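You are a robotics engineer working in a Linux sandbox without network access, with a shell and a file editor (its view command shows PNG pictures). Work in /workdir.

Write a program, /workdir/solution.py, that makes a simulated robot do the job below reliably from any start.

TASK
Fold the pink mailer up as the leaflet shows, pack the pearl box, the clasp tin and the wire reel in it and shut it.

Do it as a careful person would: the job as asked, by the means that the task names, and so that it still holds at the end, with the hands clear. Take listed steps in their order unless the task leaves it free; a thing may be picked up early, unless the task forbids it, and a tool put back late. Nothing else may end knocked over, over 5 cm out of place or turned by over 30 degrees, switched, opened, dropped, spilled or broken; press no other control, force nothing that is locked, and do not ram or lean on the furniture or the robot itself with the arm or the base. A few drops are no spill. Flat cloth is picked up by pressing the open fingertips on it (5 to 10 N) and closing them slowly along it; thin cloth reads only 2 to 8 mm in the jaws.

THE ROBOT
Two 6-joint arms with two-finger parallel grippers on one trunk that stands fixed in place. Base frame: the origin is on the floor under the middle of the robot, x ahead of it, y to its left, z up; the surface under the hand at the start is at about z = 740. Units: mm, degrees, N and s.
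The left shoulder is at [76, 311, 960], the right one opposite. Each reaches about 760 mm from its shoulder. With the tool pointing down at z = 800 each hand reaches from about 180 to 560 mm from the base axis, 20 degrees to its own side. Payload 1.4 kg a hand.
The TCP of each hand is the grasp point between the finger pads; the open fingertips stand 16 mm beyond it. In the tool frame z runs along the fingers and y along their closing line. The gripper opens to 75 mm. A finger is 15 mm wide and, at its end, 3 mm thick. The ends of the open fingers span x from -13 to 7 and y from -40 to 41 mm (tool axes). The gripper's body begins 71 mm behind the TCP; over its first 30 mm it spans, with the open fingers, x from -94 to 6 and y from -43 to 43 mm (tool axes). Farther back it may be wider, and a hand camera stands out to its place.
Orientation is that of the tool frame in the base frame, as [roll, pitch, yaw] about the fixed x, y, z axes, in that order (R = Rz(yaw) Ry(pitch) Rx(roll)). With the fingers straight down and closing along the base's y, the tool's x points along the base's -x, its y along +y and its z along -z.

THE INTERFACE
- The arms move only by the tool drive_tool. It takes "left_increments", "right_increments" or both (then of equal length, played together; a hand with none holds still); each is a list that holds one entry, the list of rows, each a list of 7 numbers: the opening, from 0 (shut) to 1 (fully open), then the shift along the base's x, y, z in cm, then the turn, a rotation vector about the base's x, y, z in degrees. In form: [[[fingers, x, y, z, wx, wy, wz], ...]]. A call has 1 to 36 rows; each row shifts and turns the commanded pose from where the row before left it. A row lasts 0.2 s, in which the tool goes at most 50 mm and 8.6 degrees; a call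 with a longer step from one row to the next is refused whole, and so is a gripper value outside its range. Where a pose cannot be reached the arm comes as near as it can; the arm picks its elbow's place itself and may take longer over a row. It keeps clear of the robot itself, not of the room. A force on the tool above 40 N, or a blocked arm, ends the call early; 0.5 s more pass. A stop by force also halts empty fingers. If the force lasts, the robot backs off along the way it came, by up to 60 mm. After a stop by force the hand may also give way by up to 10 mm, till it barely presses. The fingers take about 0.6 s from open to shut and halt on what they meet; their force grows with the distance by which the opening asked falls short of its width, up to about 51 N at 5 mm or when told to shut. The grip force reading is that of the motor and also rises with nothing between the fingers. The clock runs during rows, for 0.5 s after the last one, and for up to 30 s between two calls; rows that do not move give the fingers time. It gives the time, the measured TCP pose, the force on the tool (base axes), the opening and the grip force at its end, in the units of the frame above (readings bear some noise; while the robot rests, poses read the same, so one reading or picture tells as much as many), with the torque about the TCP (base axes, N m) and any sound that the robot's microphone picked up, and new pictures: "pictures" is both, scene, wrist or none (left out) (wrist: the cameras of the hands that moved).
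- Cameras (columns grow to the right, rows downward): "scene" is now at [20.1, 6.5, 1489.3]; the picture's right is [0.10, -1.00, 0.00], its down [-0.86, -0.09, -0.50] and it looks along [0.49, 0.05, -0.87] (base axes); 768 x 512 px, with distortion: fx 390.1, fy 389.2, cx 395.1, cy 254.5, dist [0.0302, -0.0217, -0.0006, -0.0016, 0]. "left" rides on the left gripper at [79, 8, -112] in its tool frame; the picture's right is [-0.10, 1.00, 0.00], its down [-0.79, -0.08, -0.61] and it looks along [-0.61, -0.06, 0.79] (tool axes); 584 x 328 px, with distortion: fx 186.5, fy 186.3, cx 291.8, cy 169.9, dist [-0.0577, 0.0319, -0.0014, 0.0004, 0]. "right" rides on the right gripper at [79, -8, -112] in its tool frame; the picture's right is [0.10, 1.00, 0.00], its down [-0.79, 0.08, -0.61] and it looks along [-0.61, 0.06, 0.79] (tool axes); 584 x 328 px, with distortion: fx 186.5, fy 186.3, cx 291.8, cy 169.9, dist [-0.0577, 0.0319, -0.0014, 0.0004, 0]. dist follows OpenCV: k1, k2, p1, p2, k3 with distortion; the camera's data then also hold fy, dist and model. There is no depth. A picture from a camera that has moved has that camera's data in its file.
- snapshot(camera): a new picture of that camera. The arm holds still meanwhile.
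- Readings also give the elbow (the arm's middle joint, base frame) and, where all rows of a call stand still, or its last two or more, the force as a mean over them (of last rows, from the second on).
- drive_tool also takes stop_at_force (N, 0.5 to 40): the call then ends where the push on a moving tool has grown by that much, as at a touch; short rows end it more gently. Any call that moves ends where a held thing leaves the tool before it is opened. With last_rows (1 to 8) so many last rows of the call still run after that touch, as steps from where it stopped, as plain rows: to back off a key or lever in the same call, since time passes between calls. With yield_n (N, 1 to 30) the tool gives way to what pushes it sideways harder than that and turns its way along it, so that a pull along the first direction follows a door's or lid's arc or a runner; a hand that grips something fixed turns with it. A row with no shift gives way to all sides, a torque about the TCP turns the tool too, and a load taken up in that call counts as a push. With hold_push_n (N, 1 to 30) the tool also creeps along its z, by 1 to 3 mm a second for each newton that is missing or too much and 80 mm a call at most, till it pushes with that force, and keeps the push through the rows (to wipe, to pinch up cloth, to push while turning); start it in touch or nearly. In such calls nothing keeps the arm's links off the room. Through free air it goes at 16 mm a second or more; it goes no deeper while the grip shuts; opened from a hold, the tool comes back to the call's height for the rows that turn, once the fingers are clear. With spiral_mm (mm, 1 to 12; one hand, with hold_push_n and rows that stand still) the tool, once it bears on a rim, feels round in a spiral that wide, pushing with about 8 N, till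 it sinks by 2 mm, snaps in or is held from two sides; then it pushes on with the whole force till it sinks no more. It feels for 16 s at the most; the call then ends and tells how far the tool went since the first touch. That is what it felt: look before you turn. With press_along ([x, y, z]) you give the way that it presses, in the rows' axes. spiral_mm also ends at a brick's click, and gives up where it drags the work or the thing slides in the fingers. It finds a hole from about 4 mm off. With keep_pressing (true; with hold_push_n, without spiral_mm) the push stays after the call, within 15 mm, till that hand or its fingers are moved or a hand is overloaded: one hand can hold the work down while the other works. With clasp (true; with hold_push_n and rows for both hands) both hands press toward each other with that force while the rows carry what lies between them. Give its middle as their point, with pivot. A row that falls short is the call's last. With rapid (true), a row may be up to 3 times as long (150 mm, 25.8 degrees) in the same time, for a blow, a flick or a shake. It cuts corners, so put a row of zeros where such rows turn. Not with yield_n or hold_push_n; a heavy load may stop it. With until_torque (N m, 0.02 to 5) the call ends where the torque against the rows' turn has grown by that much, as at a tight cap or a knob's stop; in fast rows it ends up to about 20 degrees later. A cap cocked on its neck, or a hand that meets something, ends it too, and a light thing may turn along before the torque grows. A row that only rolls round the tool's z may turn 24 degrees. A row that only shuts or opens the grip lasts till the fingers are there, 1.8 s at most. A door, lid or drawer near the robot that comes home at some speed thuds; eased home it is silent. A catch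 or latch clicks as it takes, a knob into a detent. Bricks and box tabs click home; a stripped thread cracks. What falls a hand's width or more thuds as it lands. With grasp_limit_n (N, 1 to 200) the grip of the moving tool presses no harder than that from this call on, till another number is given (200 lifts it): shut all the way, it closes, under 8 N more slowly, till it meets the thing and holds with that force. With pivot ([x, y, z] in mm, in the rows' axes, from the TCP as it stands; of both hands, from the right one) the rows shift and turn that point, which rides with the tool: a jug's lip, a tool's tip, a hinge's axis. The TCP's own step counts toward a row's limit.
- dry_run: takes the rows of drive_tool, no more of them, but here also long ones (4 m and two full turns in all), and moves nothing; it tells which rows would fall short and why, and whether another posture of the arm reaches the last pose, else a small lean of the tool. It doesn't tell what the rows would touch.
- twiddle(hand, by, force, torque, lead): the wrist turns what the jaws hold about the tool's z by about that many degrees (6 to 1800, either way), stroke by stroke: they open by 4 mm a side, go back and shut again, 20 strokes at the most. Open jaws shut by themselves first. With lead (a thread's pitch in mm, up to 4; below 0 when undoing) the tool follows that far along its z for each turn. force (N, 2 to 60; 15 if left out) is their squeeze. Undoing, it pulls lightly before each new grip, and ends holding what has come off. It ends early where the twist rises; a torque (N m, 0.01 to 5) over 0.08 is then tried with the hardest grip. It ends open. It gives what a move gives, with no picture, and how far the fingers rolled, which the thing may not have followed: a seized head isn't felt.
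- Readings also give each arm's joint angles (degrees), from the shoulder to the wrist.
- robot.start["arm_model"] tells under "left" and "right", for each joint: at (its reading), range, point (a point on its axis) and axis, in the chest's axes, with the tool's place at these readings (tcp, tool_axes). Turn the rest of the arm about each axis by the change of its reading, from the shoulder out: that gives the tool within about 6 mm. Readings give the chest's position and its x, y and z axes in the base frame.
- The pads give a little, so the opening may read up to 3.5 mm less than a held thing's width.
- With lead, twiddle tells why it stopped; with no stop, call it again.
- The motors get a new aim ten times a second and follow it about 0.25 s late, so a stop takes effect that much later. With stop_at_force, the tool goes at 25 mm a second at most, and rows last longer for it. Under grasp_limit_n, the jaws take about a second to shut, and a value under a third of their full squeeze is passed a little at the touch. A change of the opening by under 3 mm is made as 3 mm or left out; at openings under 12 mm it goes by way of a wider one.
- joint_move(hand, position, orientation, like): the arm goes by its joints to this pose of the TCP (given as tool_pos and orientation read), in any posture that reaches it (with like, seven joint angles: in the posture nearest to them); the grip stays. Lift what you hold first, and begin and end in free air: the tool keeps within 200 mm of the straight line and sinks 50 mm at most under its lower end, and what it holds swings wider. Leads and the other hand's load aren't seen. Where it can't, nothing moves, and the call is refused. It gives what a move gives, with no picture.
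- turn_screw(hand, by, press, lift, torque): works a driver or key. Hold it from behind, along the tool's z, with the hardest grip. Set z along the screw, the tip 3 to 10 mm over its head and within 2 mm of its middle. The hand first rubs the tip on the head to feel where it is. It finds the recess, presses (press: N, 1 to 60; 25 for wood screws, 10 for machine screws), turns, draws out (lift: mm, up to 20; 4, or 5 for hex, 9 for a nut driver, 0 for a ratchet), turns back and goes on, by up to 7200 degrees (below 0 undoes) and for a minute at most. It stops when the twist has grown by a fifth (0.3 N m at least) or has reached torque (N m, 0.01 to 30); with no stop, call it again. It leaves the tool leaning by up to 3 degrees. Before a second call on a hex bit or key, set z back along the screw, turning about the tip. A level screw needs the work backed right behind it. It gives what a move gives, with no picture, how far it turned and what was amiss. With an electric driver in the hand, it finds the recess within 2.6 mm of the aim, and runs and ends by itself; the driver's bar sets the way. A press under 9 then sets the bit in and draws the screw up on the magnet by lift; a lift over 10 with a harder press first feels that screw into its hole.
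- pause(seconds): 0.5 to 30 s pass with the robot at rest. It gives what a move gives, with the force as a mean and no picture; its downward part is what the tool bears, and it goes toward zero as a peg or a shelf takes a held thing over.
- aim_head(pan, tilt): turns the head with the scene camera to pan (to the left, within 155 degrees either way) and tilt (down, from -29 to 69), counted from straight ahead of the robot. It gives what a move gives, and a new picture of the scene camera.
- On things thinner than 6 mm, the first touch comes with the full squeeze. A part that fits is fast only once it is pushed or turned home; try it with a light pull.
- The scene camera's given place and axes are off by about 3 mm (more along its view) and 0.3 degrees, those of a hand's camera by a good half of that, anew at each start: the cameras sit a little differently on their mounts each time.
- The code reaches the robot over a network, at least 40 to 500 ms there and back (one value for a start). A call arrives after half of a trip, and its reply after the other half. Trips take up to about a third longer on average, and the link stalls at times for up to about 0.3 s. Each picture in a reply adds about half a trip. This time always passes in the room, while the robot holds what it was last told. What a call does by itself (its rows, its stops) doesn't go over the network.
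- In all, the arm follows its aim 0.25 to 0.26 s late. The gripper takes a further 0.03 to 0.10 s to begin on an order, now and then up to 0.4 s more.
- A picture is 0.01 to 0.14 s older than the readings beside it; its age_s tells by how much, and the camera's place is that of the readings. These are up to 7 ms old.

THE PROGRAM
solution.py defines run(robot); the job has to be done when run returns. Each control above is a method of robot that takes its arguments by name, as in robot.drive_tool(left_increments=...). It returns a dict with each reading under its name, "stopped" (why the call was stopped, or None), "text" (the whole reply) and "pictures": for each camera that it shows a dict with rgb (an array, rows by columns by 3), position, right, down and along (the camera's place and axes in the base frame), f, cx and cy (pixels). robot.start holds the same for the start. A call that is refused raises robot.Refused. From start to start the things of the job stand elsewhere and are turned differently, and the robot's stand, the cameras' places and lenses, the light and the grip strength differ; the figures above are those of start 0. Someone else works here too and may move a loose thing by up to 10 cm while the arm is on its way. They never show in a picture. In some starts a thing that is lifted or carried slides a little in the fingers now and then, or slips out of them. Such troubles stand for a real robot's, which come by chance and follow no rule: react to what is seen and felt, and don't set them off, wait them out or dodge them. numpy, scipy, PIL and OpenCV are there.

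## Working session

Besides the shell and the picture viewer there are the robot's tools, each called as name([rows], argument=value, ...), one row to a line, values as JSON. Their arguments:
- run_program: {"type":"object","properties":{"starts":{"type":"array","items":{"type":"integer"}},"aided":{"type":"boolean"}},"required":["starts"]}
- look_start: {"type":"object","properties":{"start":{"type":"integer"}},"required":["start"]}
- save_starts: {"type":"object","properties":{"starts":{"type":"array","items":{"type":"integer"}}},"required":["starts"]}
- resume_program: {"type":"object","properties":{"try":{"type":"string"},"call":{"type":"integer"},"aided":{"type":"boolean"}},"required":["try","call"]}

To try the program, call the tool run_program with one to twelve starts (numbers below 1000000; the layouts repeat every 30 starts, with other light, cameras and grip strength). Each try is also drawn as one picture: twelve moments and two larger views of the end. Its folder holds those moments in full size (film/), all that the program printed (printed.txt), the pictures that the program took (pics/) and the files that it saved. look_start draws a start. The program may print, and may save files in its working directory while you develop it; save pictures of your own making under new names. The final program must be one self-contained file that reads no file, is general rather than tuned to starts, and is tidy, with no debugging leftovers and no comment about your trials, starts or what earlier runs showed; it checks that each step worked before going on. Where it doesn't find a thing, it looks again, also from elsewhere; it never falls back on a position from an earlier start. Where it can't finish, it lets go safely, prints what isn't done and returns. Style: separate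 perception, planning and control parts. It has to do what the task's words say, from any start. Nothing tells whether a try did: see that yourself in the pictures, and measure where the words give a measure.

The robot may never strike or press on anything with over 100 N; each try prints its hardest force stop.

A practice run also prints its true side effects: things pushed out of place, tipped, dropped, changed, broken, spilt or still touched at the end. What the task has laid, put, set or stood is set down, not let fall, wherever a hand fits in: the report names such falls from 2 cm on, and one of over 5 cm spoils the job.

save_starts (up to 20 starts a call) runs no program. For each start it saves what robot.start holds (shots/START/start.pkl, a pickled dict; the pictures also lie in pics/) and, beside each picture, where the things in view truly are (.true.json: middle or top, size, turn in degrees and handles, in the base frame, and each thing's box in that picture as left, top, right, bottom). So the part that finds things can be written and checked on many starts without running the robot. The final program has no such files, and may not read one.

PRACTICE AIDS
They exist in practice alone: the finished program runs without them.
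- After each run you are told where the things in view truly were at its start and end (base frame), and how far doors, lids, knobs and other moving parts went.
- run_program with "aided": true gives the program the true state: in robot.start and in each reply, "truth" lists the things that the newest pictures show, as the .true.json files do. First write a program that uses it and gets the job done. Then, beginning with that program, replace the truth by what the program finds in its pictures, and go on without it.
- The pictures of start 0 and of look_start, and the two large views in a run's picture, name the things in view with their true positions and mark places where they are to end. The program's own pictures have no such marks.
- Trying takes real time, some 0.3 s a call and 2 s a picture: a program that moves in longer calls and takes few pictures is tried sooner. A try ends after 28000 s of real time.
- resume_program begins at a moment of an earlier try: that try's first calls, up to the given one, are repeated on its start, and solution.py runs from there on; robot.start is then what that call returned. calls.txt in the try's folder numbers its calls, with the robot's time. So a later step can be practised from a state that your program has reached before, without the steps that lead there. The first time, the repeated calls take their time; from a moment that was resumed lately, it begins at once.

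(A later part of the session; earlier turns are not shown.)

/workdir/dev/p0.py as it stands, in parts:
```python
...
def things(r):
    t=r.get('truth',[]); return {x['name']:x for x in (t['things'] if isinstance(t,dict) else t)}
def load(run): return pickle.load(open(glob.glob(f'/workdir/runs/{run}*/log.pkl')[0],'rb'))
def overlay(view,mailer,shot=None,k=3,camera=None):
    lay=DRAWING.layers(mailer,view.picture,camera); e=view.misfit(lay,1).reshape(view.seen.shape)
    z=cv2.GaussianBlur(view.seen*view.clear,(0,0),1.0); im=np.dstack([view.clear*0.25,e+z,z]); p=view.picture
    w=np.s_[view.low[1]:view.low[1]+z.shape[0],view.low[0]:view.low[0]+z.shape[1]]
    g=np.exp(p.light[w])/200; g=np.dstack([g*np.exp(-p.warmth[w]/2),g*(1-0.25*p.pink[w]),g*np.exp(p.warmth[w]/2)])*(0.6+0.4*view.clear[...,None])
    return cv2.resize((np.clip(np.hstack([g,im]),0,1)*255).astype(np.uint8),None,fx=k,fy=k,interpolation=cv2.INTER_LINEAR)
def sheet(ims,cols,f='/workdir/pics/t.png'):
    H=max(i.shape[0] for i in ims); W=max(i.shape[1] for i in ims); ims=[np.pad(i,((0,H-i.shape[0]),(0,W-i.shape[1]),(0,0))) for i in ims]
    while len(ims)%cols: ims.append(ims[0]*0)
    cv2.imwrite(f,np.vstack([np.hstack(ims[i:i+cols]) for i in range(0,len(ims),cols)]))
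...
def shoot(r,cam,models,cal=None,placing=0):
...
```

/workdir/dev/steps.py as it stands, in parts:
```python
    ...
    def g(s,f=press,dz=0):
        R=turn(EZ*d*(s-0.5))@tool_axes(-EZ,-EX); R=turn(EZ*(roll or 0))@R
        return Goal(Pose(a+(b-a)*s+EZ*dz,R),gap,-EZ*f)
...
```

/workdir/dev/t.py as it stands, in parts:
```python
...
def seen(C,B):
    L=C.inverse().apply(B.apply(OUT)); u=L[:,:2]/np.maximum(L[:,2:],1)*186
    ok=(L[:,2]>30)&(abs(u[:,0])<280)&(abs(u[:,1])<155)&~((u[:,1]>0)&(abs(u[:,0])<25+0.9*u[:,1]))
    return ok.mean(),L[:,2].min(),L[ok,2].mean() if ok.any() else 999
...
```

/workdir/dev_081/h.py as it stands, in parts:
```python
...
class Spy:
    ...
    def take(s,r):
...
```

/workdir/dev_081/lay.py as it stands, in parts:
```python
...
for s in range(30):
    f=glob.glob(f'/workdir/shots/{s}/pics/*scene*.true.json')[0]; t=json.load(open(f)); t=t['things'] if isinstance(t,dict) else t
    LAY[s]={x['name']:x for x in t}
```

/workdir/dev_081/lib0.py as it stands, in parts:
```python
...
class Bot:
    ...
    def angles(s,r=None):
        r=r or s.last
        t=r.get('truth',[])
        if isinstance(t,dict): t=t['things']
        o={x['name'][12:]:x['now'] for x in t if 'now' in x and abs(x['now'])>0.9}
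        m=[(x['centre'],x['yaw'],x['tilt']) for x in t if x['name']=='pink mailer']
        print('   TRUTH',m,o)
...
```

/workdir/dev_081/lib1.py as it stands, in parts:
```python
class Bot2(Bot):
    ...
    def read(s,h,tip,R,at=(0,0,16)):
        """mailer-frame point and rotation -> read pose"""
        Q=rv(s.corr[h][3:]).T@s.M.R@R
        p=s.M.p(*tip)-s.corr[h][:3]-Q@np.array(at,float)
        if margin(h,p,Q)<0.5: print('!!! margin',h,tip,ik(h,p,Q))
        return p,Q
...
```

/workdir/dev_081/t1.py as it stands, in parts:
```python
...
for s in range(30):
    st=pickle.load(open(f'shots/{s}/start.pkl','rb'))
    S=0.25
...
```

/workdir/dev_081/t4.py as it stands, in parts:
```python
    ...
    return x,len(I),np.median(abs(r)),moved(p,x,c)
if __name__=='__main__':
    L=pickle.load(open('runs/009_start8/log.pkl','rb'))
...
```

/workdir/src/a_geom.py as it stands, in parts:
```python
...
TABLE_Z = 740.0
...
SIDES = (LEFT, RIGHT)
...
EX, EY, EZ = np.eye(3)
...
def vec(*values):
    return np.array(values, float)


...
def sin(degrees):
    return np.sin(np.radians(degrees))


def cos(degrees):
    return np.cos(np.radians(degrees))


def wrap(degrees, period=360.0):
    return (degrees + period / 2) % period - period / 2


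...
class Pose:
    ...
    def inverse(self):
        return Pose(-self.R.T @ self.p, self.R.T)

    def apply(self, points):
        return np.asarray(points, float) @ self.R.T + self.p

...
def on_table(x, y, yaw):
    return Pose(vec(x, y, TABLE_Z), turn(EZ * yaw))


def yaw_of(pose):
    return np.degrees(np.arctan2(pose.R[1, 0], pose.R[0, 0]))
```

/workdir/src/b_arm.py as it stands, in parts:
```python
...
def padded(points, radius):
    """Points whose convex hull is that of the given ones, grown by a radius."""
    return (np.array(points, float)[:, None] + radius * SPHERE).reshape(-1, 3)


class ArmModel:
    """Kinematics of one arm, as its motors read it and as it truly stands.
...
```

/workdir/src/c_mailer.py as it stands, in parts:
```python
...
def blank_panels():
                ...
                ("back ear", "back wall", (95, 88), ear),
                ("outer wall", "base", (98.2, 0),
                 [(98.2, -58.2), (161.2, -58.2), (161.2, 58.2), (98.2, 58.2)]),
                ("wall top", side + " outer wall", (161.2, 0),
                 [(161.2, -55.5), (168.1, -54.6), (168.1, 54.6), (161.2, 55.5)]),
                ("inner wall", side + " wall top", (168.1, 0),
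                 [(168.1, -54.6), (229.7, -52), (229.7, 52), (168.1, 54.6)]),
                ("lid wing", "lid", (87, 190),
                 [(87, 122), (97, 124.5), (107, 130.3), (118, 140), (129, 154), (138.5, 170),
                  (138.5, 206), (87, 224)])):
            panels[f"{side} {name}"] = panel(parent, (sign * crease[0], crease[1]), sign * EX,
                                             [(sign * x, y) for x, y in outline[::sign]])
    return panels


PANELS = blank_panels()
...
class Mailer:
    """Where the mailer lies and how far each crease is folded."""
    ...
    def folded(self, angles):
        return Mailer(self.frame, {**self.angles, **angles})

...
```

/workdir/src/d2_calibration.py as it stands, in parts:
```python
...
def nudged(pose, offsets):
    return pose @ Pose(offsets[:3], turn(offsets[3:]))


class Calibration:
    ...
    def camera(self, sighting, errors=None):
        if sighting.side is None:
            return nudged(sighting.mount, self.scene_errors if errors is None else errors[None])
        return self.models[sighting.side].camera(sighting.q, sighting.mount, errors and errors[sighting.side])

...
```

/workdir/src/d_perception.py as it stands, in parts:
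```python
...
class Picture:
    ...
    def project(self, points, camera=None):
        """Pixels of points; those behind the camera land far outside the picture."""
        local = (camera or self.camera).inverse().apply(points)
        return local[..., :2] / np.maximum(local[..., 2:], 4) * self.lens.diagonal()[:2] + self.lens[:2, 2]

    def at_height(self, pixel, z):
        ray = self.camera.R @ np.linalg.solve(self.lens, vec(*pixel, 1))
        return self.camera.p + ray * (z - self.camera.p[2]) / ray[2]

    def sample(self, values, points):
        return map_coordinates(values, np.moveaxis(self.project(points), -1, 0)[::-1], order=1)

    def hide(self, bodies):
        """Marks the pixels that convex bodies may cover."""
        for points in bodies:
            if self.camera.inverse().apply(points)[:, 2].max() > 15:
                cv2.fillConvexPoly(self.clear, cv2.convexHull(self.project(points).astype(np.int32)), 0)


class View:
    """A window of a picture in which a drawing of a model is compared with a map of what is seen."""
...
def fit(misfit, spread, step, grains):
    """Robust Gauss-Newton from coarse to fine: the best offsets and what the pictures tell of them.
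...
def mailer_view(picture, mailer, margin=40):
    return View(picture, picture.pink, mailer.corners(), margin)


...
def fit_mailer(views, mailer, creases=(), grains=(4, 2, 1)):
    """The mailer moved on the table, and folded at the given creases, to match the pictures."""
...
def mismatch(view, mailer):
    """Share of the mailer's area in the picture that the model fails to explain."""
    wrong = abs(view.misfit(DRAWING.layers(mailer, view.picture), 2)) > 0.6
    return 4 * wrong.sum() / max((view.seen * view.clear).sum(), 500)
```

```bash
cd /workdir; cat >> dev/p0.py <<'EOF'
import base64
def stages(run):
    out=[]
    for e in load(run):
        if 'scene' in e['r'].get('pictures',{}) and e.get('state') and 'pink mailer' in things(e['r']):
            d=pickle.loads(base64.b64decode(e['state'])); T=things(e['r'])['pink mailer']
            models={h:ArmModel(h) for h in SIDES}
            for h in SIDES: models[h].errors=e['errors'][h]
            out.append((e['n'],e['r'],models,Mailer(on_table(*T['centre'][:2],T['yaw'])).folded({k:v for k,v in d['ang'].items() if k in PANELS})))
    return out
def abbr(n): return ''.join(w[0] for w in n.split()).upper() if ' ' in n else n
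EOF
cat > /tmp/a5.py <<'EOF'
exec(open('/workdir/dev/p0.py').read())
for run in ('041','042','046','048','049','058','074','079','080','081'):
    S=stages(run); print(run,[s[0] for s in S],' '.join(f'{abbr(k)}{v:.0f}' for k,v in S[-1][3].angles.items() if abs(v)>2))
ims=[]
for run,i in (('041',-1),('046',-1),('049',-1),('058',-1),('074',-1),('079',0),('079',-1),('080',-1),('081',-3),('081',-1)):
    n,r,models,m=stages(run)[i]; P=shoot(r,'scene',models).picture; v=View(P,P.pink,vec(420,0,800)[None],100); m=fit_mailer([v],m); ims.append(overlay(v,m,k=1.7))
sheet(ims,2)
EOF
python3 /tmp/a5.py
```

```text
Traceback (most recent call last):
  File "/tmp/a5.py", line 3, in <module>
    S=stages(run); print(run,[s[0] for s in S],' '.join(f'{abbr(k)}{v:.0f}' for k,v in S[-1][3].angles.items() if abs(v)>2))
                                                                                       ~^^^^
IndexError: list index out of range
```

View /workdir/pics/t.png

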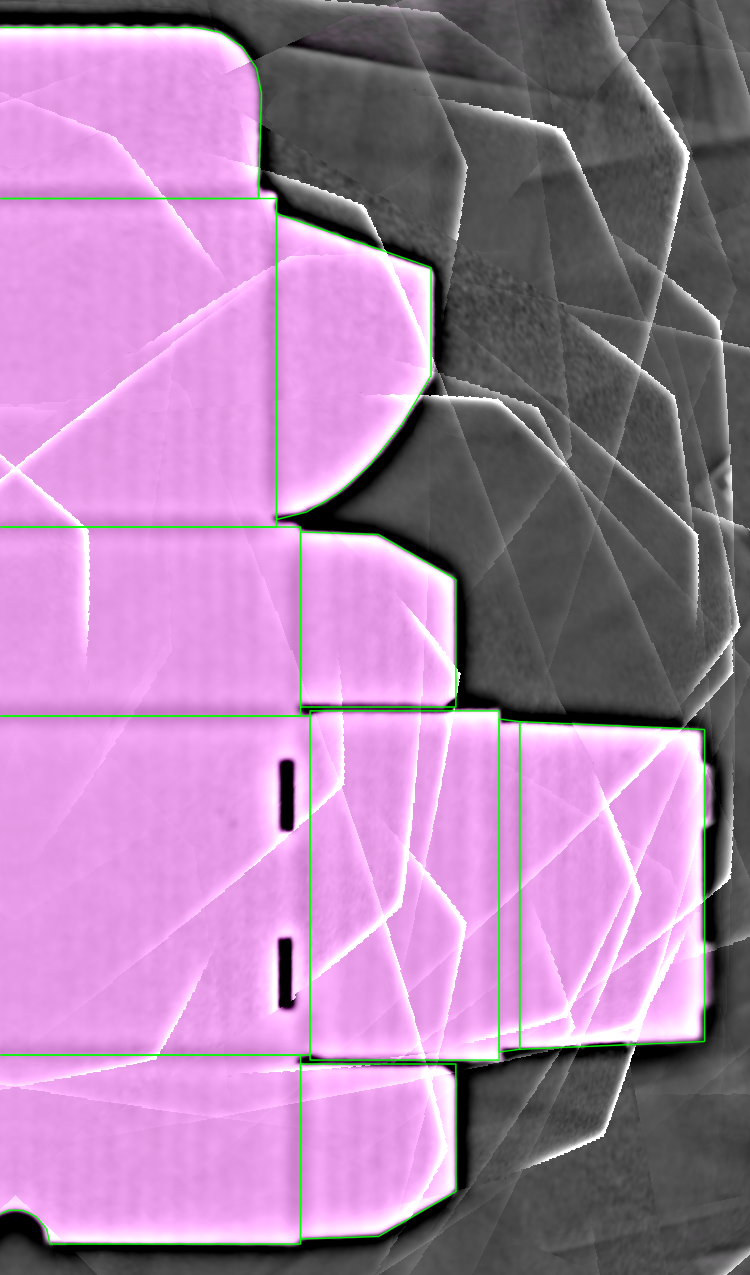

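```bash
cd /workdir; cat >> dev/p0.py <<'EOF'
def stages(run):
    out=[]; g={}; exec(''.join(open('/workdir/src/'+f).read() for f in ('a_geom.py','b_arm.py','c_mailer.py'))+open('/workdir/dev/h.py').read(),g)
    class R: start={}; Refused=None
    spy=g['Spy'](R)
    for e in load(run):
        spy.take(e['r'])
        if 'scene' in e['r'].get('pictures',{}) and 'pink mailer' in things(e['r']):
            ang=pickle.loads(base64.b64decode(e['state']))['ang'] if e.get('state') else spy.ang; T=things(e['r'])['pink mailer']
            models={h:ArmModel(h) for h in SIDES}
            for h in SIDES: models[h].errors=e['errors'][h]
            out.append((e['n'],e['r'],models,Mailer(on_table(*T['centre'][:2],T['yaw'])).folded({k:v for k,v in ang.items() if k in PANELS})))
    return out
EOF
python3 /tmp/a5.py
```

```text
041 [2, 11, 24] RLW17
042 [27, 33, 40, 49, 60, 77, 79, 82, 94, 96, 98, 100, 102, 104, 106, 108, 111, 113] FW88 BW54 LFE-15 LIW17 RFE-15 RIW19 RLW22
046 [61, 70, 72, 74, 76, 78, 80, 82, 84, 86, 88, 91, 94, 102, 113, 115, 117, 122, 124, 127, 135, 137, 139, 141, 146, 148, 152] FW82 BW78 LBE-8 LIW16 RBE-8 RIW18 RLW22
048 [128, 135, 137, 139, 141, 146, 148, 152, 161, 163, 165, 167, 171, 173, 178, 180, 182, 184, 189, 191, 195, 213, 215, 229, 231, 236] FW88 BW69 LFE6 LBE83 LIW16 RFE5 RBE82 RIW18 RLW21
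049 [153, 163, 165, 167, 169, 172, 174, 179, 181, 183, 185, 189, 191, 195, 207, 209, 220, 222, 226] FW78 BW72 LFE90 LBE90 LIW16 RFE90 RBE90 RIW18 RLW22
058 [337, 341, 348, 353, 355, 357, 360, 362] FW90 BW89 lid24 LFE90 LBE90 LOW90 LWT81 LIW98 LLW83 RFE90 RBE90 ROW90 RWT80 RIW99 RLW83
074 [341, 355, 367, 368, 381, 383, 395, 397, 406, 414, 419, 422, 424, 430, 432, 435, 440, 452, 456, 458, 461, 465, 472, 474, 476, 478, 480, 482, 484, 486, 489] FW91 BW91 lid5 tuck68 LFE90 LBE90 LOW90 LWT81 LIW98 LLW12 RFE90 RBE90 ROW90 RWT81 RIW99 RLW4
079 [398, 410, 421, 423, 428, 435, 440, 445, 449, 450, 454, 456, 460, 462, 464] FW90 BW91 lid22 tuck105 LFE90 LBE90 LOW90 LWT81 LIW98 LLW81 RFE90 RBE90 ROW90 RWT81 RIW99 RLW80
080 [451, 456, 460, 462, 464, 466, 469, 470, 473, 475, 477, 479, 481, 483, 485, 487, 489, 490, 493, 495, 497, 499, 502, 505] FW91 BW91 lid74 tuck53 LFE90 LBE90 LOW90 LWT81 LIW98 LLW89 RFE90 RBE90 ROW90 RWT81 RIW99 RLW89
081 [471, 476, 478, 480, 482, 484, 486, 488, 490, 492, 493, 496, 498, 500, 502, 505, 508] FW89 BW91 lid91 tuck88 LFE90 LBE90 LOW90 LWT81 LIW98 LLW89 RFE90 RBE90 ROW90 RWT81 RIW99 RLW89Traceback (most recent call last):
  File "/tmp/a5.py", line 6, in <module>
    n,r,models,m=stages(run)[i]; P=shoot(r,'scene',models).picture; v=View(P,P.pink,vec(420,0,800)[None],100); m=fit_mailer([v],m); ims.append(overlay(v,m,k=1.7))
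                                   ~~~~~^^^^^^^^^^^^^^^^^^
  File "<string>", line 19, in shoot
  File "<string>", line 35, in __init__
  File "<string>", line 40, in read
KeyError: 'left_orientation'
```

View /workdir/pics/t.png

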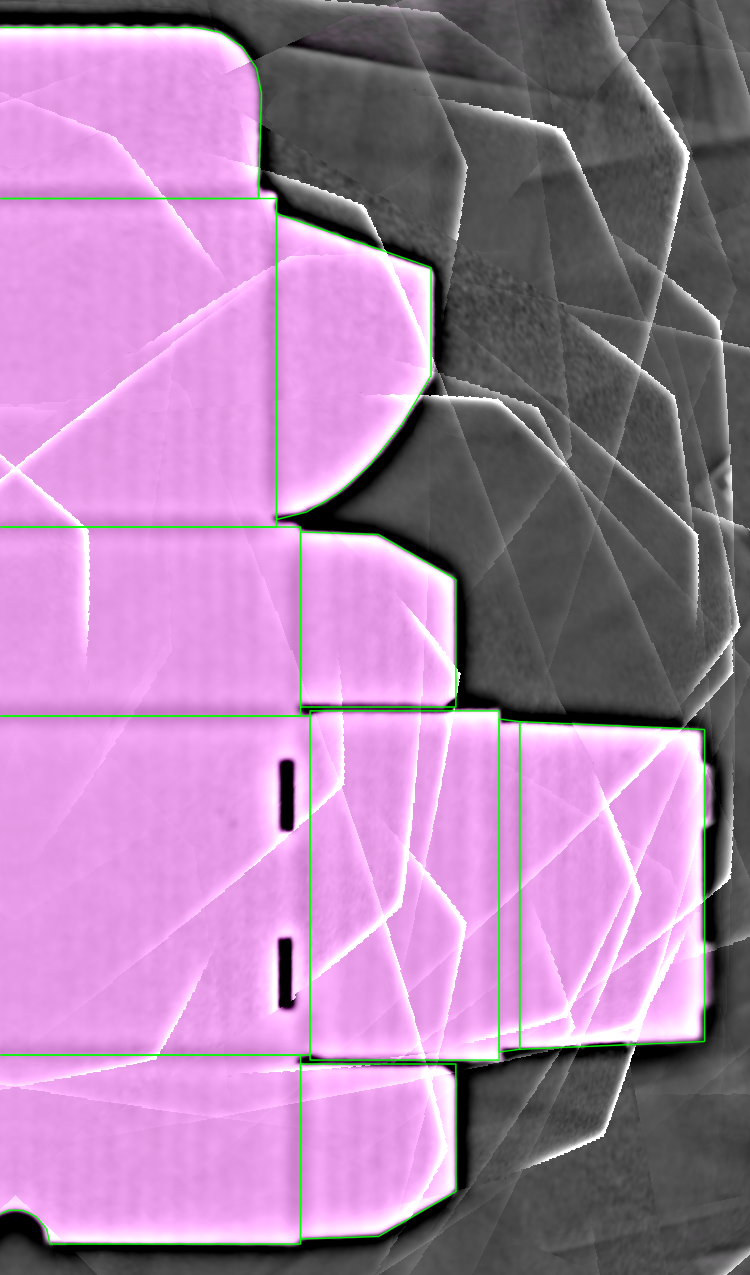

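```bash
cd /workdir; python3 - <<'EOF'
p='/workdir/dev/p0.py'; s=open(p).read()
s=s.replace("    spy=g['Spy'](R)\n    for e in load(run):\n        spy.take(e['r'])\n","    spy=g['Spy'](R); last={}\n    for e in load(run):\n        spy.take(e['r']); last={k:v for k,v in {**last,**e['r']}.items() if k not in('pictures','truth')}; e['r']={**last,**e['r']}\n        if 'left_orientation' not in last: continue\n")
open(p,'w').write(s)
EOF
sed -i '2,3d' /tmp/a5.py; python3 /tmp/a5.py && echo ok
```

```text
ok
```

View /workdir/pics/t.png

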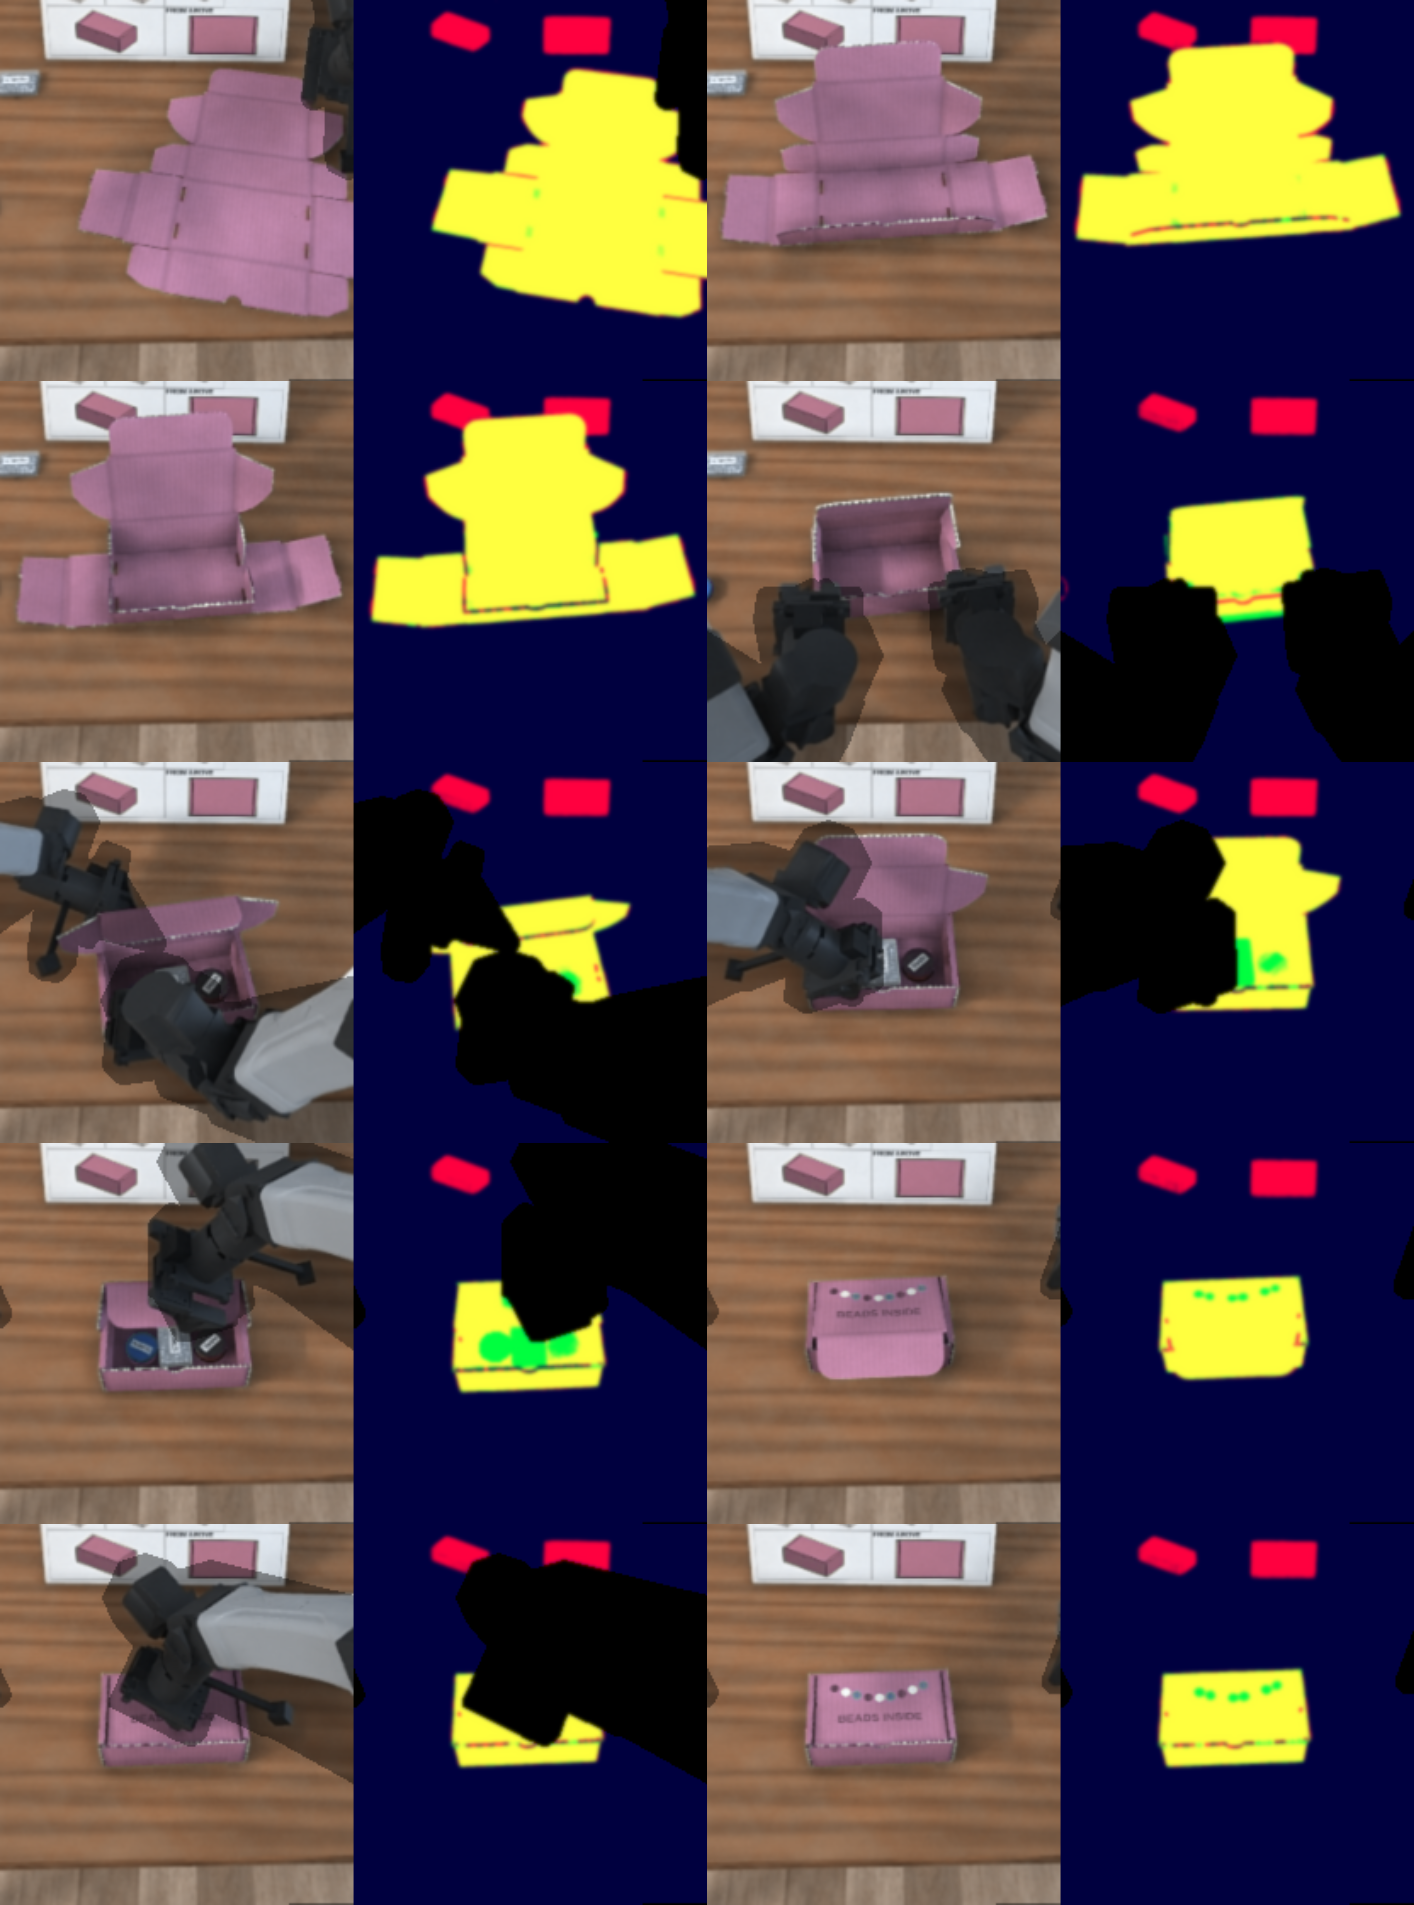

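```bash
cd /workdir; cat > /tmp/a6.py <<'EOF'
exec(open('/workdir/dev/p0.py').read())
import sys
rng=np.random.default_rng(0); SE=vec(1.1,4.4,2.9,0,0,0.1)
FW,BW,L,T='front wall','back wall','lid','tuck'; E=[f'{h} {e} ear' for h in SIDES for e in('front','back')]; W=[h+' lid wing' for h in SIDES]; I=[h+' inner wall' for h in SIDES]; O=[h+' outer wall' for h in SIDES]
C=[('041',[24],W),('042',[27,33,40,49],W[1:]+I+[FW]),('042',[77,79,82,111,113],[FW,BW,L]+E[::2]),('046',[91,94,122,124,127,146,148,152],[FW,BW,L]+E),('048',[171,173,189,191,195,231,236],[FW,BW,L]+E),('049',[195,222,226],[FW,BW,L]+E),('074',[341,355,367,381,414,424],[L,T]+W),('079',[398,410,421,423,428,435,440,445,449,450],[L,T]+W),('080',[451,456,466,469,470,490,505],[L,T]+W),('081',[471,476,492,493,505,508],[L,T])]
for run,ns,free in C[int(sys.argv[1])::2]:
  for n,r,models,m in stages(run):
    if n not in ns: continue
    P=shoot(r,'scene',models).picture; P.camera=nudged(P.camera,SE); P.hide([padded([(790,-220,740),(790,220,740),(830,-220,900),(830,220,900)],8)]); t0=time.time()
    g=Mailer(on_table(*(m.frame.p[:2]+rng.normal(0,4,2)),yaw_of(m.frame)+rng.normal(0,2)),m.angles).folded({k:m.angles[k]+rng.normal(0,7) for k in free})
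    v=mailer_view(P,g); f=fit_mailer([v],g,free)
    print(run,n,f'{time.time()-t0:.1f}s',(f.frame.p-m.frame.p)[:2],f'{yaw_of(f.frame)-yaw_of(m.frame):.1f} mm{mismatch(v,f):.2f} vis{(v.seen*v.clear).sum():.0f}',' '.join(f'{abbr(k)}{m.angles[k]:.0f}{f.angles[k]-m.angles[k]:+.0f}' for k in free))
EOF
export OMP_NUM_THREADS=1; python3 /tmp/a6.py 0 > /tmp/o0 & python3 /tmp/a6.py 1 > /tmp/o1; wait; sort -s -k1,1 /tmp/o0 /tmp/o1
```

```text
041 24 0.3s [-3.7  2.3] 0.6 mm0.03 vis17676 LLW0-4 RLW17-6
042 77 0.6s [-4.1  2.7] 0.3 mm0.10 vis4384 FW148-2 BW0-1 lid-0+2 LFE-32+5 RFE-32-16
042 79 0.6s [-3.9  2.3] 0.4 mm0.12 vis3531 FW88+1 BW0-2 lid-0+3 LFE-15+1 RFE-15-1
042 82 0.6s [-3.3  1.7] 0.7 mm0.04 vis15592 FW88+0 BW0-3 lid-0+4 LFE-15+1 RFE-15+1
042 111 0.7s [-3.   1.4] -0.0 mm0.06 vis7113 FW88-0 BW54+0 lid-2-1 LFE-15+2 RFE-15+1
042 113 0.7s [-3.8  0.7] -0.3 mm0.07 vis5634 FW88+1 BW54-2 lid-2+1 LFE-15+0 RFE-15+1
042 27 0.6s [-3.8  2.1] 0.6 mm0.03 vis18023 RLW17-6 LIW0-0 RIW0-0 FW0+0
042 33 0.5s [-3.7  1.7] -0.0 mm0.03 vis18327 RLW17-8 LIW0+0 RIW0-1 FW-0+1
042 40 0.6s [-3.8  2.6] -0.0 mm0.03 vis17990 RLW17-9 LIW0-0 RIW19+2 FW0-0
042 49 0.6s [-3.7  1.5] 0.8 mm0.03 vis18574 RLW17-7 LIW-0+0 RIW19-2 FW15+1
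046 91 0.9s [-4.1  1.8] 0.2 mm0.07 vis8430 FW15+1 BW9-0 lid-1+2 LFE0+2 LBE0+5 RFE0+1 RBE0+3
046 94 0.9s [-0.9  1.8] 0.1 mm0.03 vis17704 FW15+12 BW1-6 lid-9+16 LFE0+1 LBE0+0 RFE0+1 RBE0-0
046 122 0.8s [-9.8  1.5] 2.6 mm0.17 vis2159 FW15-8 BW144-7 lid-6+5 LFE0-9 LBE0-1 RFE0+3 RBE-20+12
046 124 0.7s [-5.4  1.2] 0.1 mm0.12 vis9687 FW15-8 BW84+2 lid-0-3 LFE0+2 LBE0-19 RFE0+11 RBE-8-0
046 127 0.9s [-3.   1.6] -0.2 mm0.03 vis17468 FW16-2 BW84+2 lid0-2 LFE0+2 LBE0-9 RFE0+3 RBE-8+1
046 146 0.7s [-3.8  2.7] -0.0 mm0.07 vis5620 FW138+8 BW78+3 lid-0-6 LFE-7+2 LBE-8+4 RFE-7+4 RBE-8-2
046 148 0.9s [-5.3  2.9] -0.6 mm0.08 vis3947 FW82+1 BW78+10 lid-0-17 LFE-1+5 LBE-8+7 RFE-1+1 RBE-8-4
046 152 1.0s [-3.4  2.2] 0.3 mm0.02 vis14962 FW82+0 BW78+3 lid0-4 LFE-1+6 LBE-8-1 RFE-1-2 RBE-8-0
048 171 0.9s [-2.9  3.3] -0.2 mm0.05 vis3725 FW88+16 BW69+3 lid-0-2 LFE-14-3 LBE-8-0 RFE-14-2 RBE142-9
048 173 0.8s [-2.5  2.6] -0.1 mm0.02 vis8597 FW88-0 BW69+4 lid-0-4 LFE-14+1 LBE-8+12 RFE-14+1 RBE82+1
048 189 0.9s [-2.9  1.7] 0.3 mm0.09 vis5699 FW95-1 BW70+3 lid-0-3 LFE-14+2 LBE-8+7 RFE5-4 RBE82+12
048 191 0.9s [-2.7  1.6] 0.3 mm0.04 vis7686 FW88+0 BW70+5 lid-1-7 LFE-14+1 LBE-8-3 RFE5-7 RBE82+2
048 195 0.9s [-2.8  2.7] 0.4 mm0.02 vis14408 FW88+0 BW70+2 lid-1-2 LFE-14+1 LBE-8+0 RFE5-1 RBE82+0
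048 231 0.9s [-3.2  3.4] 0.3 mm0.04 vis7364 FW88-1 BW69+2 lid-0-1 LFE6+7 LBE83+2 RFE5-7 RBE82+6
048 236 0.9s [-3.3  2.1] 0.2 mm0.03 vis13108 FW88-28 BW69+4 lid0-5 LFE6-3 LBE83-1 RFE5-3 RBE82+1
049 195 0.8s [-3.2  2.6] -0.3 mm0.02 vis14784 FW78+0 BW77+3 lid0-5 LFE-14+0 LBE-8-1 RFE90+6 RBE90+1
049 222 0.8s [-3.3  2.8] -0.1 mm0.02 vis8511 FW78-0 BW72+2 lid-0-2 LFE90-2 LBE90+2 RFE90-10 RBE90+2
049 226 0.9s [-3.2  2.7] -0.1 mm0.01 vis14561 FW78+0 BW72+3 lid-1-3 LFE90-2 LBE90+2 RFE90+3 RBE90+2
074 355 0.4s [-2.2  2.7] -0.1 mm0.05 vis9607 lid-2+1 tuck-1-1 LLW1+2 RLW-3+3
074 367 0.4s [-2.   2.5] -0.2 mm0.13 vis6493 lid-2+2 tuck-1-4 LLW1+2 RLW-3+1
074 381 0.5s [-2.5  2.9] 0.4 mm0.15 vis8268 lid-1+1 tuck-1+0 LLW1-0 RLW-3+3
074 414 0.5s [-3.   1.4] 0.6 mm0.16 vis5201 lid-3+0 tuck2+1 LLW1+3 RLW-3+6
074 424 0.4s [-2.7  1.9] -0.4 mm0.19 vis4369 lid-1+1 tuck67-2 LLW1-6 RLW-3+1
079 410 0.2s [-3.2  2.5] 0.3 mm0.16 vis5315 lid-1+1 tuck-1-1 LLW1+3 RLW-3+2
079 421 0.6s [-2.5  1.7] 0.4 mm0.19 vis4582 lid-20+0 tuck115+3 LLW1-2 RLW-3+7
079 423 0.5s [-3.1  1.6] -0.0 mm0.20 vis4425 lid-4+1 tuck53-1 LLW1-1 RLW-3+3
079 428 0.5s [-2.9  1.7] -0.1 mm0.20 vis7299 lid-4+1 tuck53-2 LLW1+3 RLW-3+2
079 435 0.5s [-3.1  2.2] -0.1 mm0.21 vis7098 lid-4+1 tuck53-2 LLW-0+2 RLW1+3
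079 440 0.6s [-1.7  0.2] 0.8 mm0.36 vis2654 lid-7+2 tuck49-5 LLW90-14 RLW92-2
079 445 0.5s [-2.3  1.8] -0.2 mm0.26 vis1856 lid30+3 tuck48-2 LLW90-3 RLW92-5
079 449 0.5s [-1.9  2.6] 0.1 mm0.31 vis3348 lid30+1 tuck50-2 LLW91-1 RLW86+0
079 450 0.5s [-1.2  2.5] -0.9 mm0.22 vis2743 lid30+1 tuck50-2 LLW91+0 RLW86+0
080 456 0.6s [-2.1  2.4] -0.1 mm0.23 vis2483 lid30+1 tuck50-2 LLW90-1 RLW86-1
080 466 0.5s [-2.4  2.1] 1.2 mm0.00 vis2585 lid47+1 tuck86-2 LLW88-3 RLW88-2
080 469 0.5s [-2.5  2.2] 0.7 mm0.14 vis3497 lid32+3 tuck66-9 LLW86-3 RLW87-1
080 470 0.4s [-2.5  2.3] 1.1 mm0.14 vis3504 lid32+4 tuck66-13 LLW86-3 RLW87-2
080 490 0.4s [-3.6  1.8] -0.3 mm0.00 vis1228 lid56+2 tuck66+4 LLW88-8 RLW88-3
080 505 0.4s [-4.2  2. ] 0.5 mm0.00 vis4636 lid74-2 tuck53-3 LLW89-12 RLW89-11
081 476 0.5s [-2.6  2.2] 0.6 mm0.16 vis3203 lid32+2 tuck66-6
081 492 0.3s [-2.4  2. ] 0.3 mm0.00 vis2612 lid63+26 tuck105+1
081 493 0.4s [-2.2  2. ] 0.5 mm0.00 vis2621 lid63+1 tuck105+4
081 505 0.3s [-2.1  1.6] 0.2 mm0.00 vis3206 lid91+21 tuck88-1
081 508 0.4s [-2.9  1.8] 0.4 mm0.00 vis4390 lid91-3 tuck88+10
```

```bash
cd /workdir; sed -i 's/(129, 154), (138.5, 170),/(130, 154.5), (139.3, 170),/; s/(138.5, 206), (87, 224)/(139.3, 205.5), (87, 224)/' src/c_mailer.py
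cat >> src/c_mailer.py <<'EOF'
ITEM_HEIGHT = 16.0


@dataclass
class Item:
    """A thing to be packed: its footprint, the width at which it is gripped, and where it lies."""
    name: str
    footprint: np.ndarray
    width: float
    round: bool
    pose: Pose = None

    def corners(self, pose=None):
        return (pose or self.pose).apply(np.vstack([self.footprint, self.footprint + EZ * ITEM_HEIGHT]))


def things_to_pack():
    circle = np.array([(cos(a), sin(a), 0) for a in range(0, 360, 20)])
    return [Item("pearl box", np.array(list(product((-35, 35), (-23, 23), [0.0]))), 46, False),
            Item("clasp tin", 22 * circle, 44, True), Item("wire reel", 24 * circle, 48, True)]


EOF
cat >> src/d_perception.py <<'EOF'


@dataclass
class Table:
    """The free depth of the table: from its front edge to the foot of the leaflet."""
    edge: float
    leaflet: float

    def holds(self, point, margin=0.0):
        return self.edge + margin < point[0] < self.leaflet - margin and abs(point[1]) < 600 - margin


def table_grid(xs, ys):
    return np.stack(np.meshgrid(xs, ys, [TABLE_Z], indexing="ij"), -1)[:, :, 0]


def wood_colour(picture):
    """Warmth and lightness of the table top."""
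    grid = table_grid(np.arange(360, 680, 8.0), np.arange(-560, 560, 8.0))
    warmth, light, pink, clear = (picture.sample(values, grid) for values in
                                  (picture.warmth, picture.light, picture.pink, picture.clear))
    bare = (clear > 0) & (pink < 0.2) & (warmth > 0.25)
    return (np.median(warmth[bare]), np.median(light[bare])) if bare.sum() > 30 else (0.65, 4.3)


def find_table(picture):
    wood, _ = wood_colour(picture)
    xs, ys = np.arange(180, 960, 2.0), np.arange(-540, 541, 4.0)
    warmth, pink, clear = (picture.sample(values, table_grid(xs, ys))
                           for values in (picture.warmth, picture.pink, picture.clear))
    known = (clear > 0) & (pink < 0.2)
    bare = ((warmth > wood - 0.14) & known).sum(1)
    edge = xs[np.argmin(np.cumsum((bare - 0.6 * known.sum(1))[xs < 450]))]
    paper = ((warmth < wood - 0.3) & known).sum(1) * 4
    behind = (paper > 250) & (xs > edge + 380)
    return Table(edge, xs[behind.argmax()] if behind.any() else xs[-1])


def find_items(picture, items, table):
    """Poses of those items that the picture shows whole, told apart by colour and size."""
    wood, wood_light = wood_colour(picture)
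    foreign = np.clip((wood - 0.14 - picture.warmth) / 0.25, 0, 1) * (1 - picture.pink)
    foreign = cv2.GaussianBlur(foreign, (0, 0), 0.7)
    solid = cv2.morphologyEx((foreign > 0.5) * picture.clear, cv2.MORPH_OPEN, np.ones((5, 5), np.uint8))
    count, labels, stats, middles = cv2.connectedComponentsWithStats(solid)
    best = {}
    for label in range(1, count):
        spot = picture.at_height(middles[label], TABLE_Z + ITEM_HEIGHT / 2)
        if not table.holds(spot, 5) or picture.camera.inverse().apply(spot)[2] < 0:
            continue
        blob = labels == label
        blue = (picture.warmth[blob] < wood - 1.05).mean()
        dark = (picture.light[blob] < wood_light - 0.5).mean()
        name = "clasp tin" if blue > 0.2 else "wire reel" if dark > 0.35 else "pearl box"
        for item in (i for i in items if i.name == name):
            pose, error = fit_item(picture, foreign, item, spot, stats[label, cv2.CC_STAT_AREA])
            if error < best.get(name, (None, 0.3))[1]:
                best[name] = pose, error
    return {name: pose for name, (pose, _) in best.items()}


def fit_item(picture, foreign, item, spot, area):
    """Lays the item's outline over a blob: its pose, and the share of its area that does not match."""
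    def outline(x):
        pose = on_table(spot[0] + x[0], spot[1] + x[1], x[2])
        return cv2.convexHull(picture.project(item.corners(pose)).astype(np.float32))[:, 0]

    def misfit(x, grain):
        return view.misfit([(outline(x)[None], 1)], grain)

    expected = cv2.contourArea(outline(np.zeros(3)))
    if not 0.55 < area / expected < 1.7:
        return None, np.inf
    view = View(picture, foreign, item.corners(on_table(*spot[:2], 0)), 0.3 * np.sqrt(expected))
    yaw = 0 if item.round else min(range(0, 180, 15), key=lambda a: (misfit(vec(0, 0, a), 1) ** 2).sum())
    scale = np.linalg.norm(spot - picture.camera.p) / picture.lens[0, 0]
    offsets, _ = fit(lambda x, grain: misfit(x + EZ * yaw, grain), (15, 15, 15), (scale, scale, 2 * scale), (2, 1))
    best = offsets + EZ * yaw
    near = np.zeros(view.seen.shape, np.uint8)
    cv2.fillConvexPoly(near, (1.25 * outline(best) - 0.25 * outline(best).mean(0) - view.low).astype(np.int32), 1)
    wrong = (abs(misfit(best, 1)) > 0.5) | (view.clear.ravel() == 0)
    return on_table(spot[0] + best[0], spot[1] + best[1], best[2]), (wrong * near.ravel()).sum() / expected


EOF
cat > /tmp/a7.py <<'EOF'
exec(open('/workdir/dev/p0.py').read())
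models={h:ArmModel(h) for h in SIDES}; items=things_to_pack()
def rep(tag,r,T,cam='scene',models=models,cal=None,tb=None):
    P=shoot(r,cam,models,cal).picture; t0=time.time(); tb=tb or find_table(P); F=find_items(P,items,tb)
    print(tag,int(tb.edge),int(tb.leaflet),f'{time.time()-t0:.1f}s',*[f"{abbr(i.name)} {F[i.name].p[:2]-T[i.name]['centre'][:2]}"+(f" {wrap(yaw_of(F[i.name])-T[i.name]['yaw'],180):.0f}" if not i.round else '') if i.name in F and i.name in T else f"{abbr(i.name)} ---{T.get(i.name,{}).get('centre','')}" if cam=='scene' else '' for i in items]); return tb
if __name__=='__main__':
  for s in range(30):
    r=pickle.load(open(f'shots/{s}/start.pkl','rb')); T=things({'truth':json.load(open(glob.glob(f'shots/{s}/pics/*scene*.true.json')[0]))}); rep(s,r,T)
  for f in sorted(glob.glob('runs/08[23]_*')):
    L=pickle.load(open(f+'/log.pkl','rb')); rep(f[9:],L[0]['r'],things(L[0]['r']))
EOF
python3 /tmp/a7.py
```

```text
0 288 762 0.0s PB [4.8 2.3] 0 CT [7.2 2.1] WR ---[483.0, -372.0, 748.0]
1 180 958 0.0s PB [2.9 2.2] -2 CT ---[491.0, 281.0, 748.0] WR ---[413.0, -388.0, 748.0]
2 236 710 0.0s PB [-3.2 -3.7] -1 CT [-0.5 -3.1] WR ---[497.0, -429.0, 748.0]
3 180 832 0.0s PB ---[483.0, 364.0, 748.0] CT [5.6 2.8] WR ---[511.0, -336.0, 748.0]
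4 290 876 0.0s PB ---[485.0, 560.0, 748.0] CT ---[618.0, 470.0, 748.0] WR ---[597.0, -83.0, 748.0]
5 286 874 0.0s PB [-2.   0.7] 1 CT ---[556.0, 449.0, 748.0] WR ---[525.0, -235.0, 748.0]
6 334 930 0.0s PB ---[610.0, 354.0, 748.0] CT ---[655.0, 447.0, 748.0] WR ---[646.0, -354.0, 748.0]
7 288 900 0.0s PB ---[447.0, 506.0, 748.0] CT ---[643.0, 252.0, 748.0] WR ---[436.0, -293.0, 748.0]
8 238 722 0.0s PB ---[666.0, 266.0, 748.0] CT ---[423.0, 296.0, 748.0] WR ---[491.0, -398.0, 748.0]
9 242 726 0.0s PB ---[421.0, 261.0, 748.0] CT ---[632.0, 221.0, 748.0] WR ---[372.0, -323.0, 748.0]
10 238 958 0.0s PB ---[454.0, 230.0, 748.0] CT [1.1 2.9] WR ---[497.0, -289.0, 748.0]
11 180 958 0.1s PB [2.  9.2] -1 CT [ 1.9 10.7] WR ---[379.0, -328.0, 748.0]
12 284 784 0.0s PB [-2.2  1.5] -0 CT ---[447.0, 446.0, 748.0] WR [-0.8 -3.7]
13 236 842 0.0s PB [-1.7 -1.4] 0 CT ---[538.0, 354.0, 748.0] WR ---[614.0, -211.0, 748.0]
14 340 958 0.1s PB [4.7 2. ] 1 CT [6.9 3.7] WR ---[553.0, -277.0, 748.0]
15 340 840 0.0s PB [6.2 3.2] -2 CT [10.9  2.6] WR ---[545.0, -350.0, 748.0]
16 238 738 0.0s PB ---[430.0, 474.0, 748.0] CT ---[644.0, 459.0, 748.0] WR ---[543.0, -274.0, 748.0]
17 256 882 0.1s PB [ 1.3 -3.7] -0 CT ---[519.0, 353.0, 748.0] WR ---[263.0, -182.0, 748.0]
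18 334 912 0.0s PB ---[505.0, 459.0, 748.0] CT ---[645.0, 379.0, 748.0] WR ---[630.0, -77.0, 748.0]
19 240 946 0.0s PB ---[552.0, 452.0, 748.0] CT [5.7 0.7] WR ---[554.0, -263.0, 748.0]
20 288 958 0.0s PB ---[438.0, 298.0, 748.0] CT ---[599.0, 336.0, 748.0] WR ---[419.0, -265.0, 748.0]
21 242 946 0.1s PB [6.6 4.3] 3 CT [7.8 6.4] WR ---[317.0, -226.0, 748.0]
22 240 944 0.0s PB ---[433.0, 429.0, 748.0] CT [ 4.4 -2.4] WR ---[470.0, -259.0, 748.0]
23 294 936 0.0s PB ---[612.0, 365.0, 748.0] CT ---[452.0, 272.0, 748.0] WR ---[447.0, -290.0, 748.0]
24 244 958 0.0s PB [6.9 1.1] -0 CT ---[598.0, 325.0, 748.0] WR ---[487.0, -345.0, 748.0]
25 290 882 0.0s PB ---[383.0, 567.0, 748.0] CT ---[539.0, 522.0, 748.0] WR ---[467.0, -198.0, 748.0]
26 236 884 0.0s PB [ 555.3 -939.7] -33 CT [-1.7  4. ] WR ---[452.0, -239.0, 748.0]
27 288 958 0.0s PB [ 0.8 -0.3] 0 CT ---[408.0, 431.0, 748.0] WR ---[524.0, -398.0, 748.0]
28 180 958 0.0s PB [-3.3 -5.1] 2 CT ---[391.0, 425.0, 748.0] WR ---[443.0, -224.0, 748.0]
29 290 958 0.0s PB [4.7 2.4] -0 CT ---[635.0, 306.0, 748.0] WR ---[630.0, -265.0, 748.0]
start0 290 762 0.0s PB [5.3 3. ] 0 CT [7.4 2.5] WR [ 3.9 -3.1]
start1 194 676 0.0s PB [2.9 3.7] -1 CT [6.3 4.5] WR [ 2.1 -0.7]
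start12 284 784 0.0s PB [-2.6  1.5] -1 CT [-0.1  4.6] WR [-0.6 -4.3]
start19 238 738 0.0s PB [ 4.8 -2.1] -0 CT [6.8 0.2] WR [ 3.3 -6.2]
start2 236 710 0.0s PB [-3. -4.] 0 CT [-0.8 -2.9] WR [ 0.9 -8.9]
start3 196 690 0.0s PB [3.8 0.7] -1 CT [6.6 3.1] WR [ 5.8 -3.9]
start15 340 840 0.0s PB [6.  3.3] -1 CT [10.5  2.7] WR [ 9.3 -6.7]
start27 288 768 0.0s PB [ 1.1 -0.8] 0 CT [3.6 0.6] WR ---[524.0, -398.0, 748.0]
start8 238 720 0.0s PB [0.7 5.7] -0 CT [1.7 5.8] WR [ 6.3 -1.6]
```

```bash
cd /workdir; cat > /tmp/a8.py <<'EOF'
exec(open('/workdir/dev/p0.py').read())
models={h:ArmModel(h) for h in SIDES}; items=things_to_pack(); ims=[]
for f in ('083_start27','082_start2','082_start19','082_start1'):
    L=pickle.load(open(f'runs/{f}/log.pkl','rb')); r=L[0]['r']; T=things(r); P=shoot(r,'scene',models).picture; wood,wl=wood_colour(P); print(wood,wl)
    for it in items:
        pose=on_table(*T[it.name]['centre'][:2],T[it.name]['yaw']); c=P.project(pose.p).astype(int); w=np.s_[c[1]-22:c[1]+22,c[0]-22:c[0]+22]
        g=np.exp(P.light[w])/200; g=np.dstack([g*np.exp(-P.warmth[w]/2),g,g*np.exp(P.warmth[w]/2)]); a=np.dstack([(wood-P.warmth[w])/0.8+0.2]*3); b=np.dstack([(P.light[w]-wl)/2+0.6]*3)
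        row=[]
        for x in (g,a,b):
            x=cv2.resize((x.clip(0,1)*255).astype(np.uint8),None,fx=4,fy=4); cv2.polylines(x,[cv2.convexHull(((P.project(it.corners(pose))-c+22.5)*4).astype(np.int32))],True,(0,255,0)); row.append(x)
        ims.append(np.hstack(row))
sheet(ims,3)
EOF
python3 /tmp/a8.py
```

```text
0.5278328 4.329709
0.6503326 4.3655434
0.8497623 4.3939524
0.66181207 4.2376356
```

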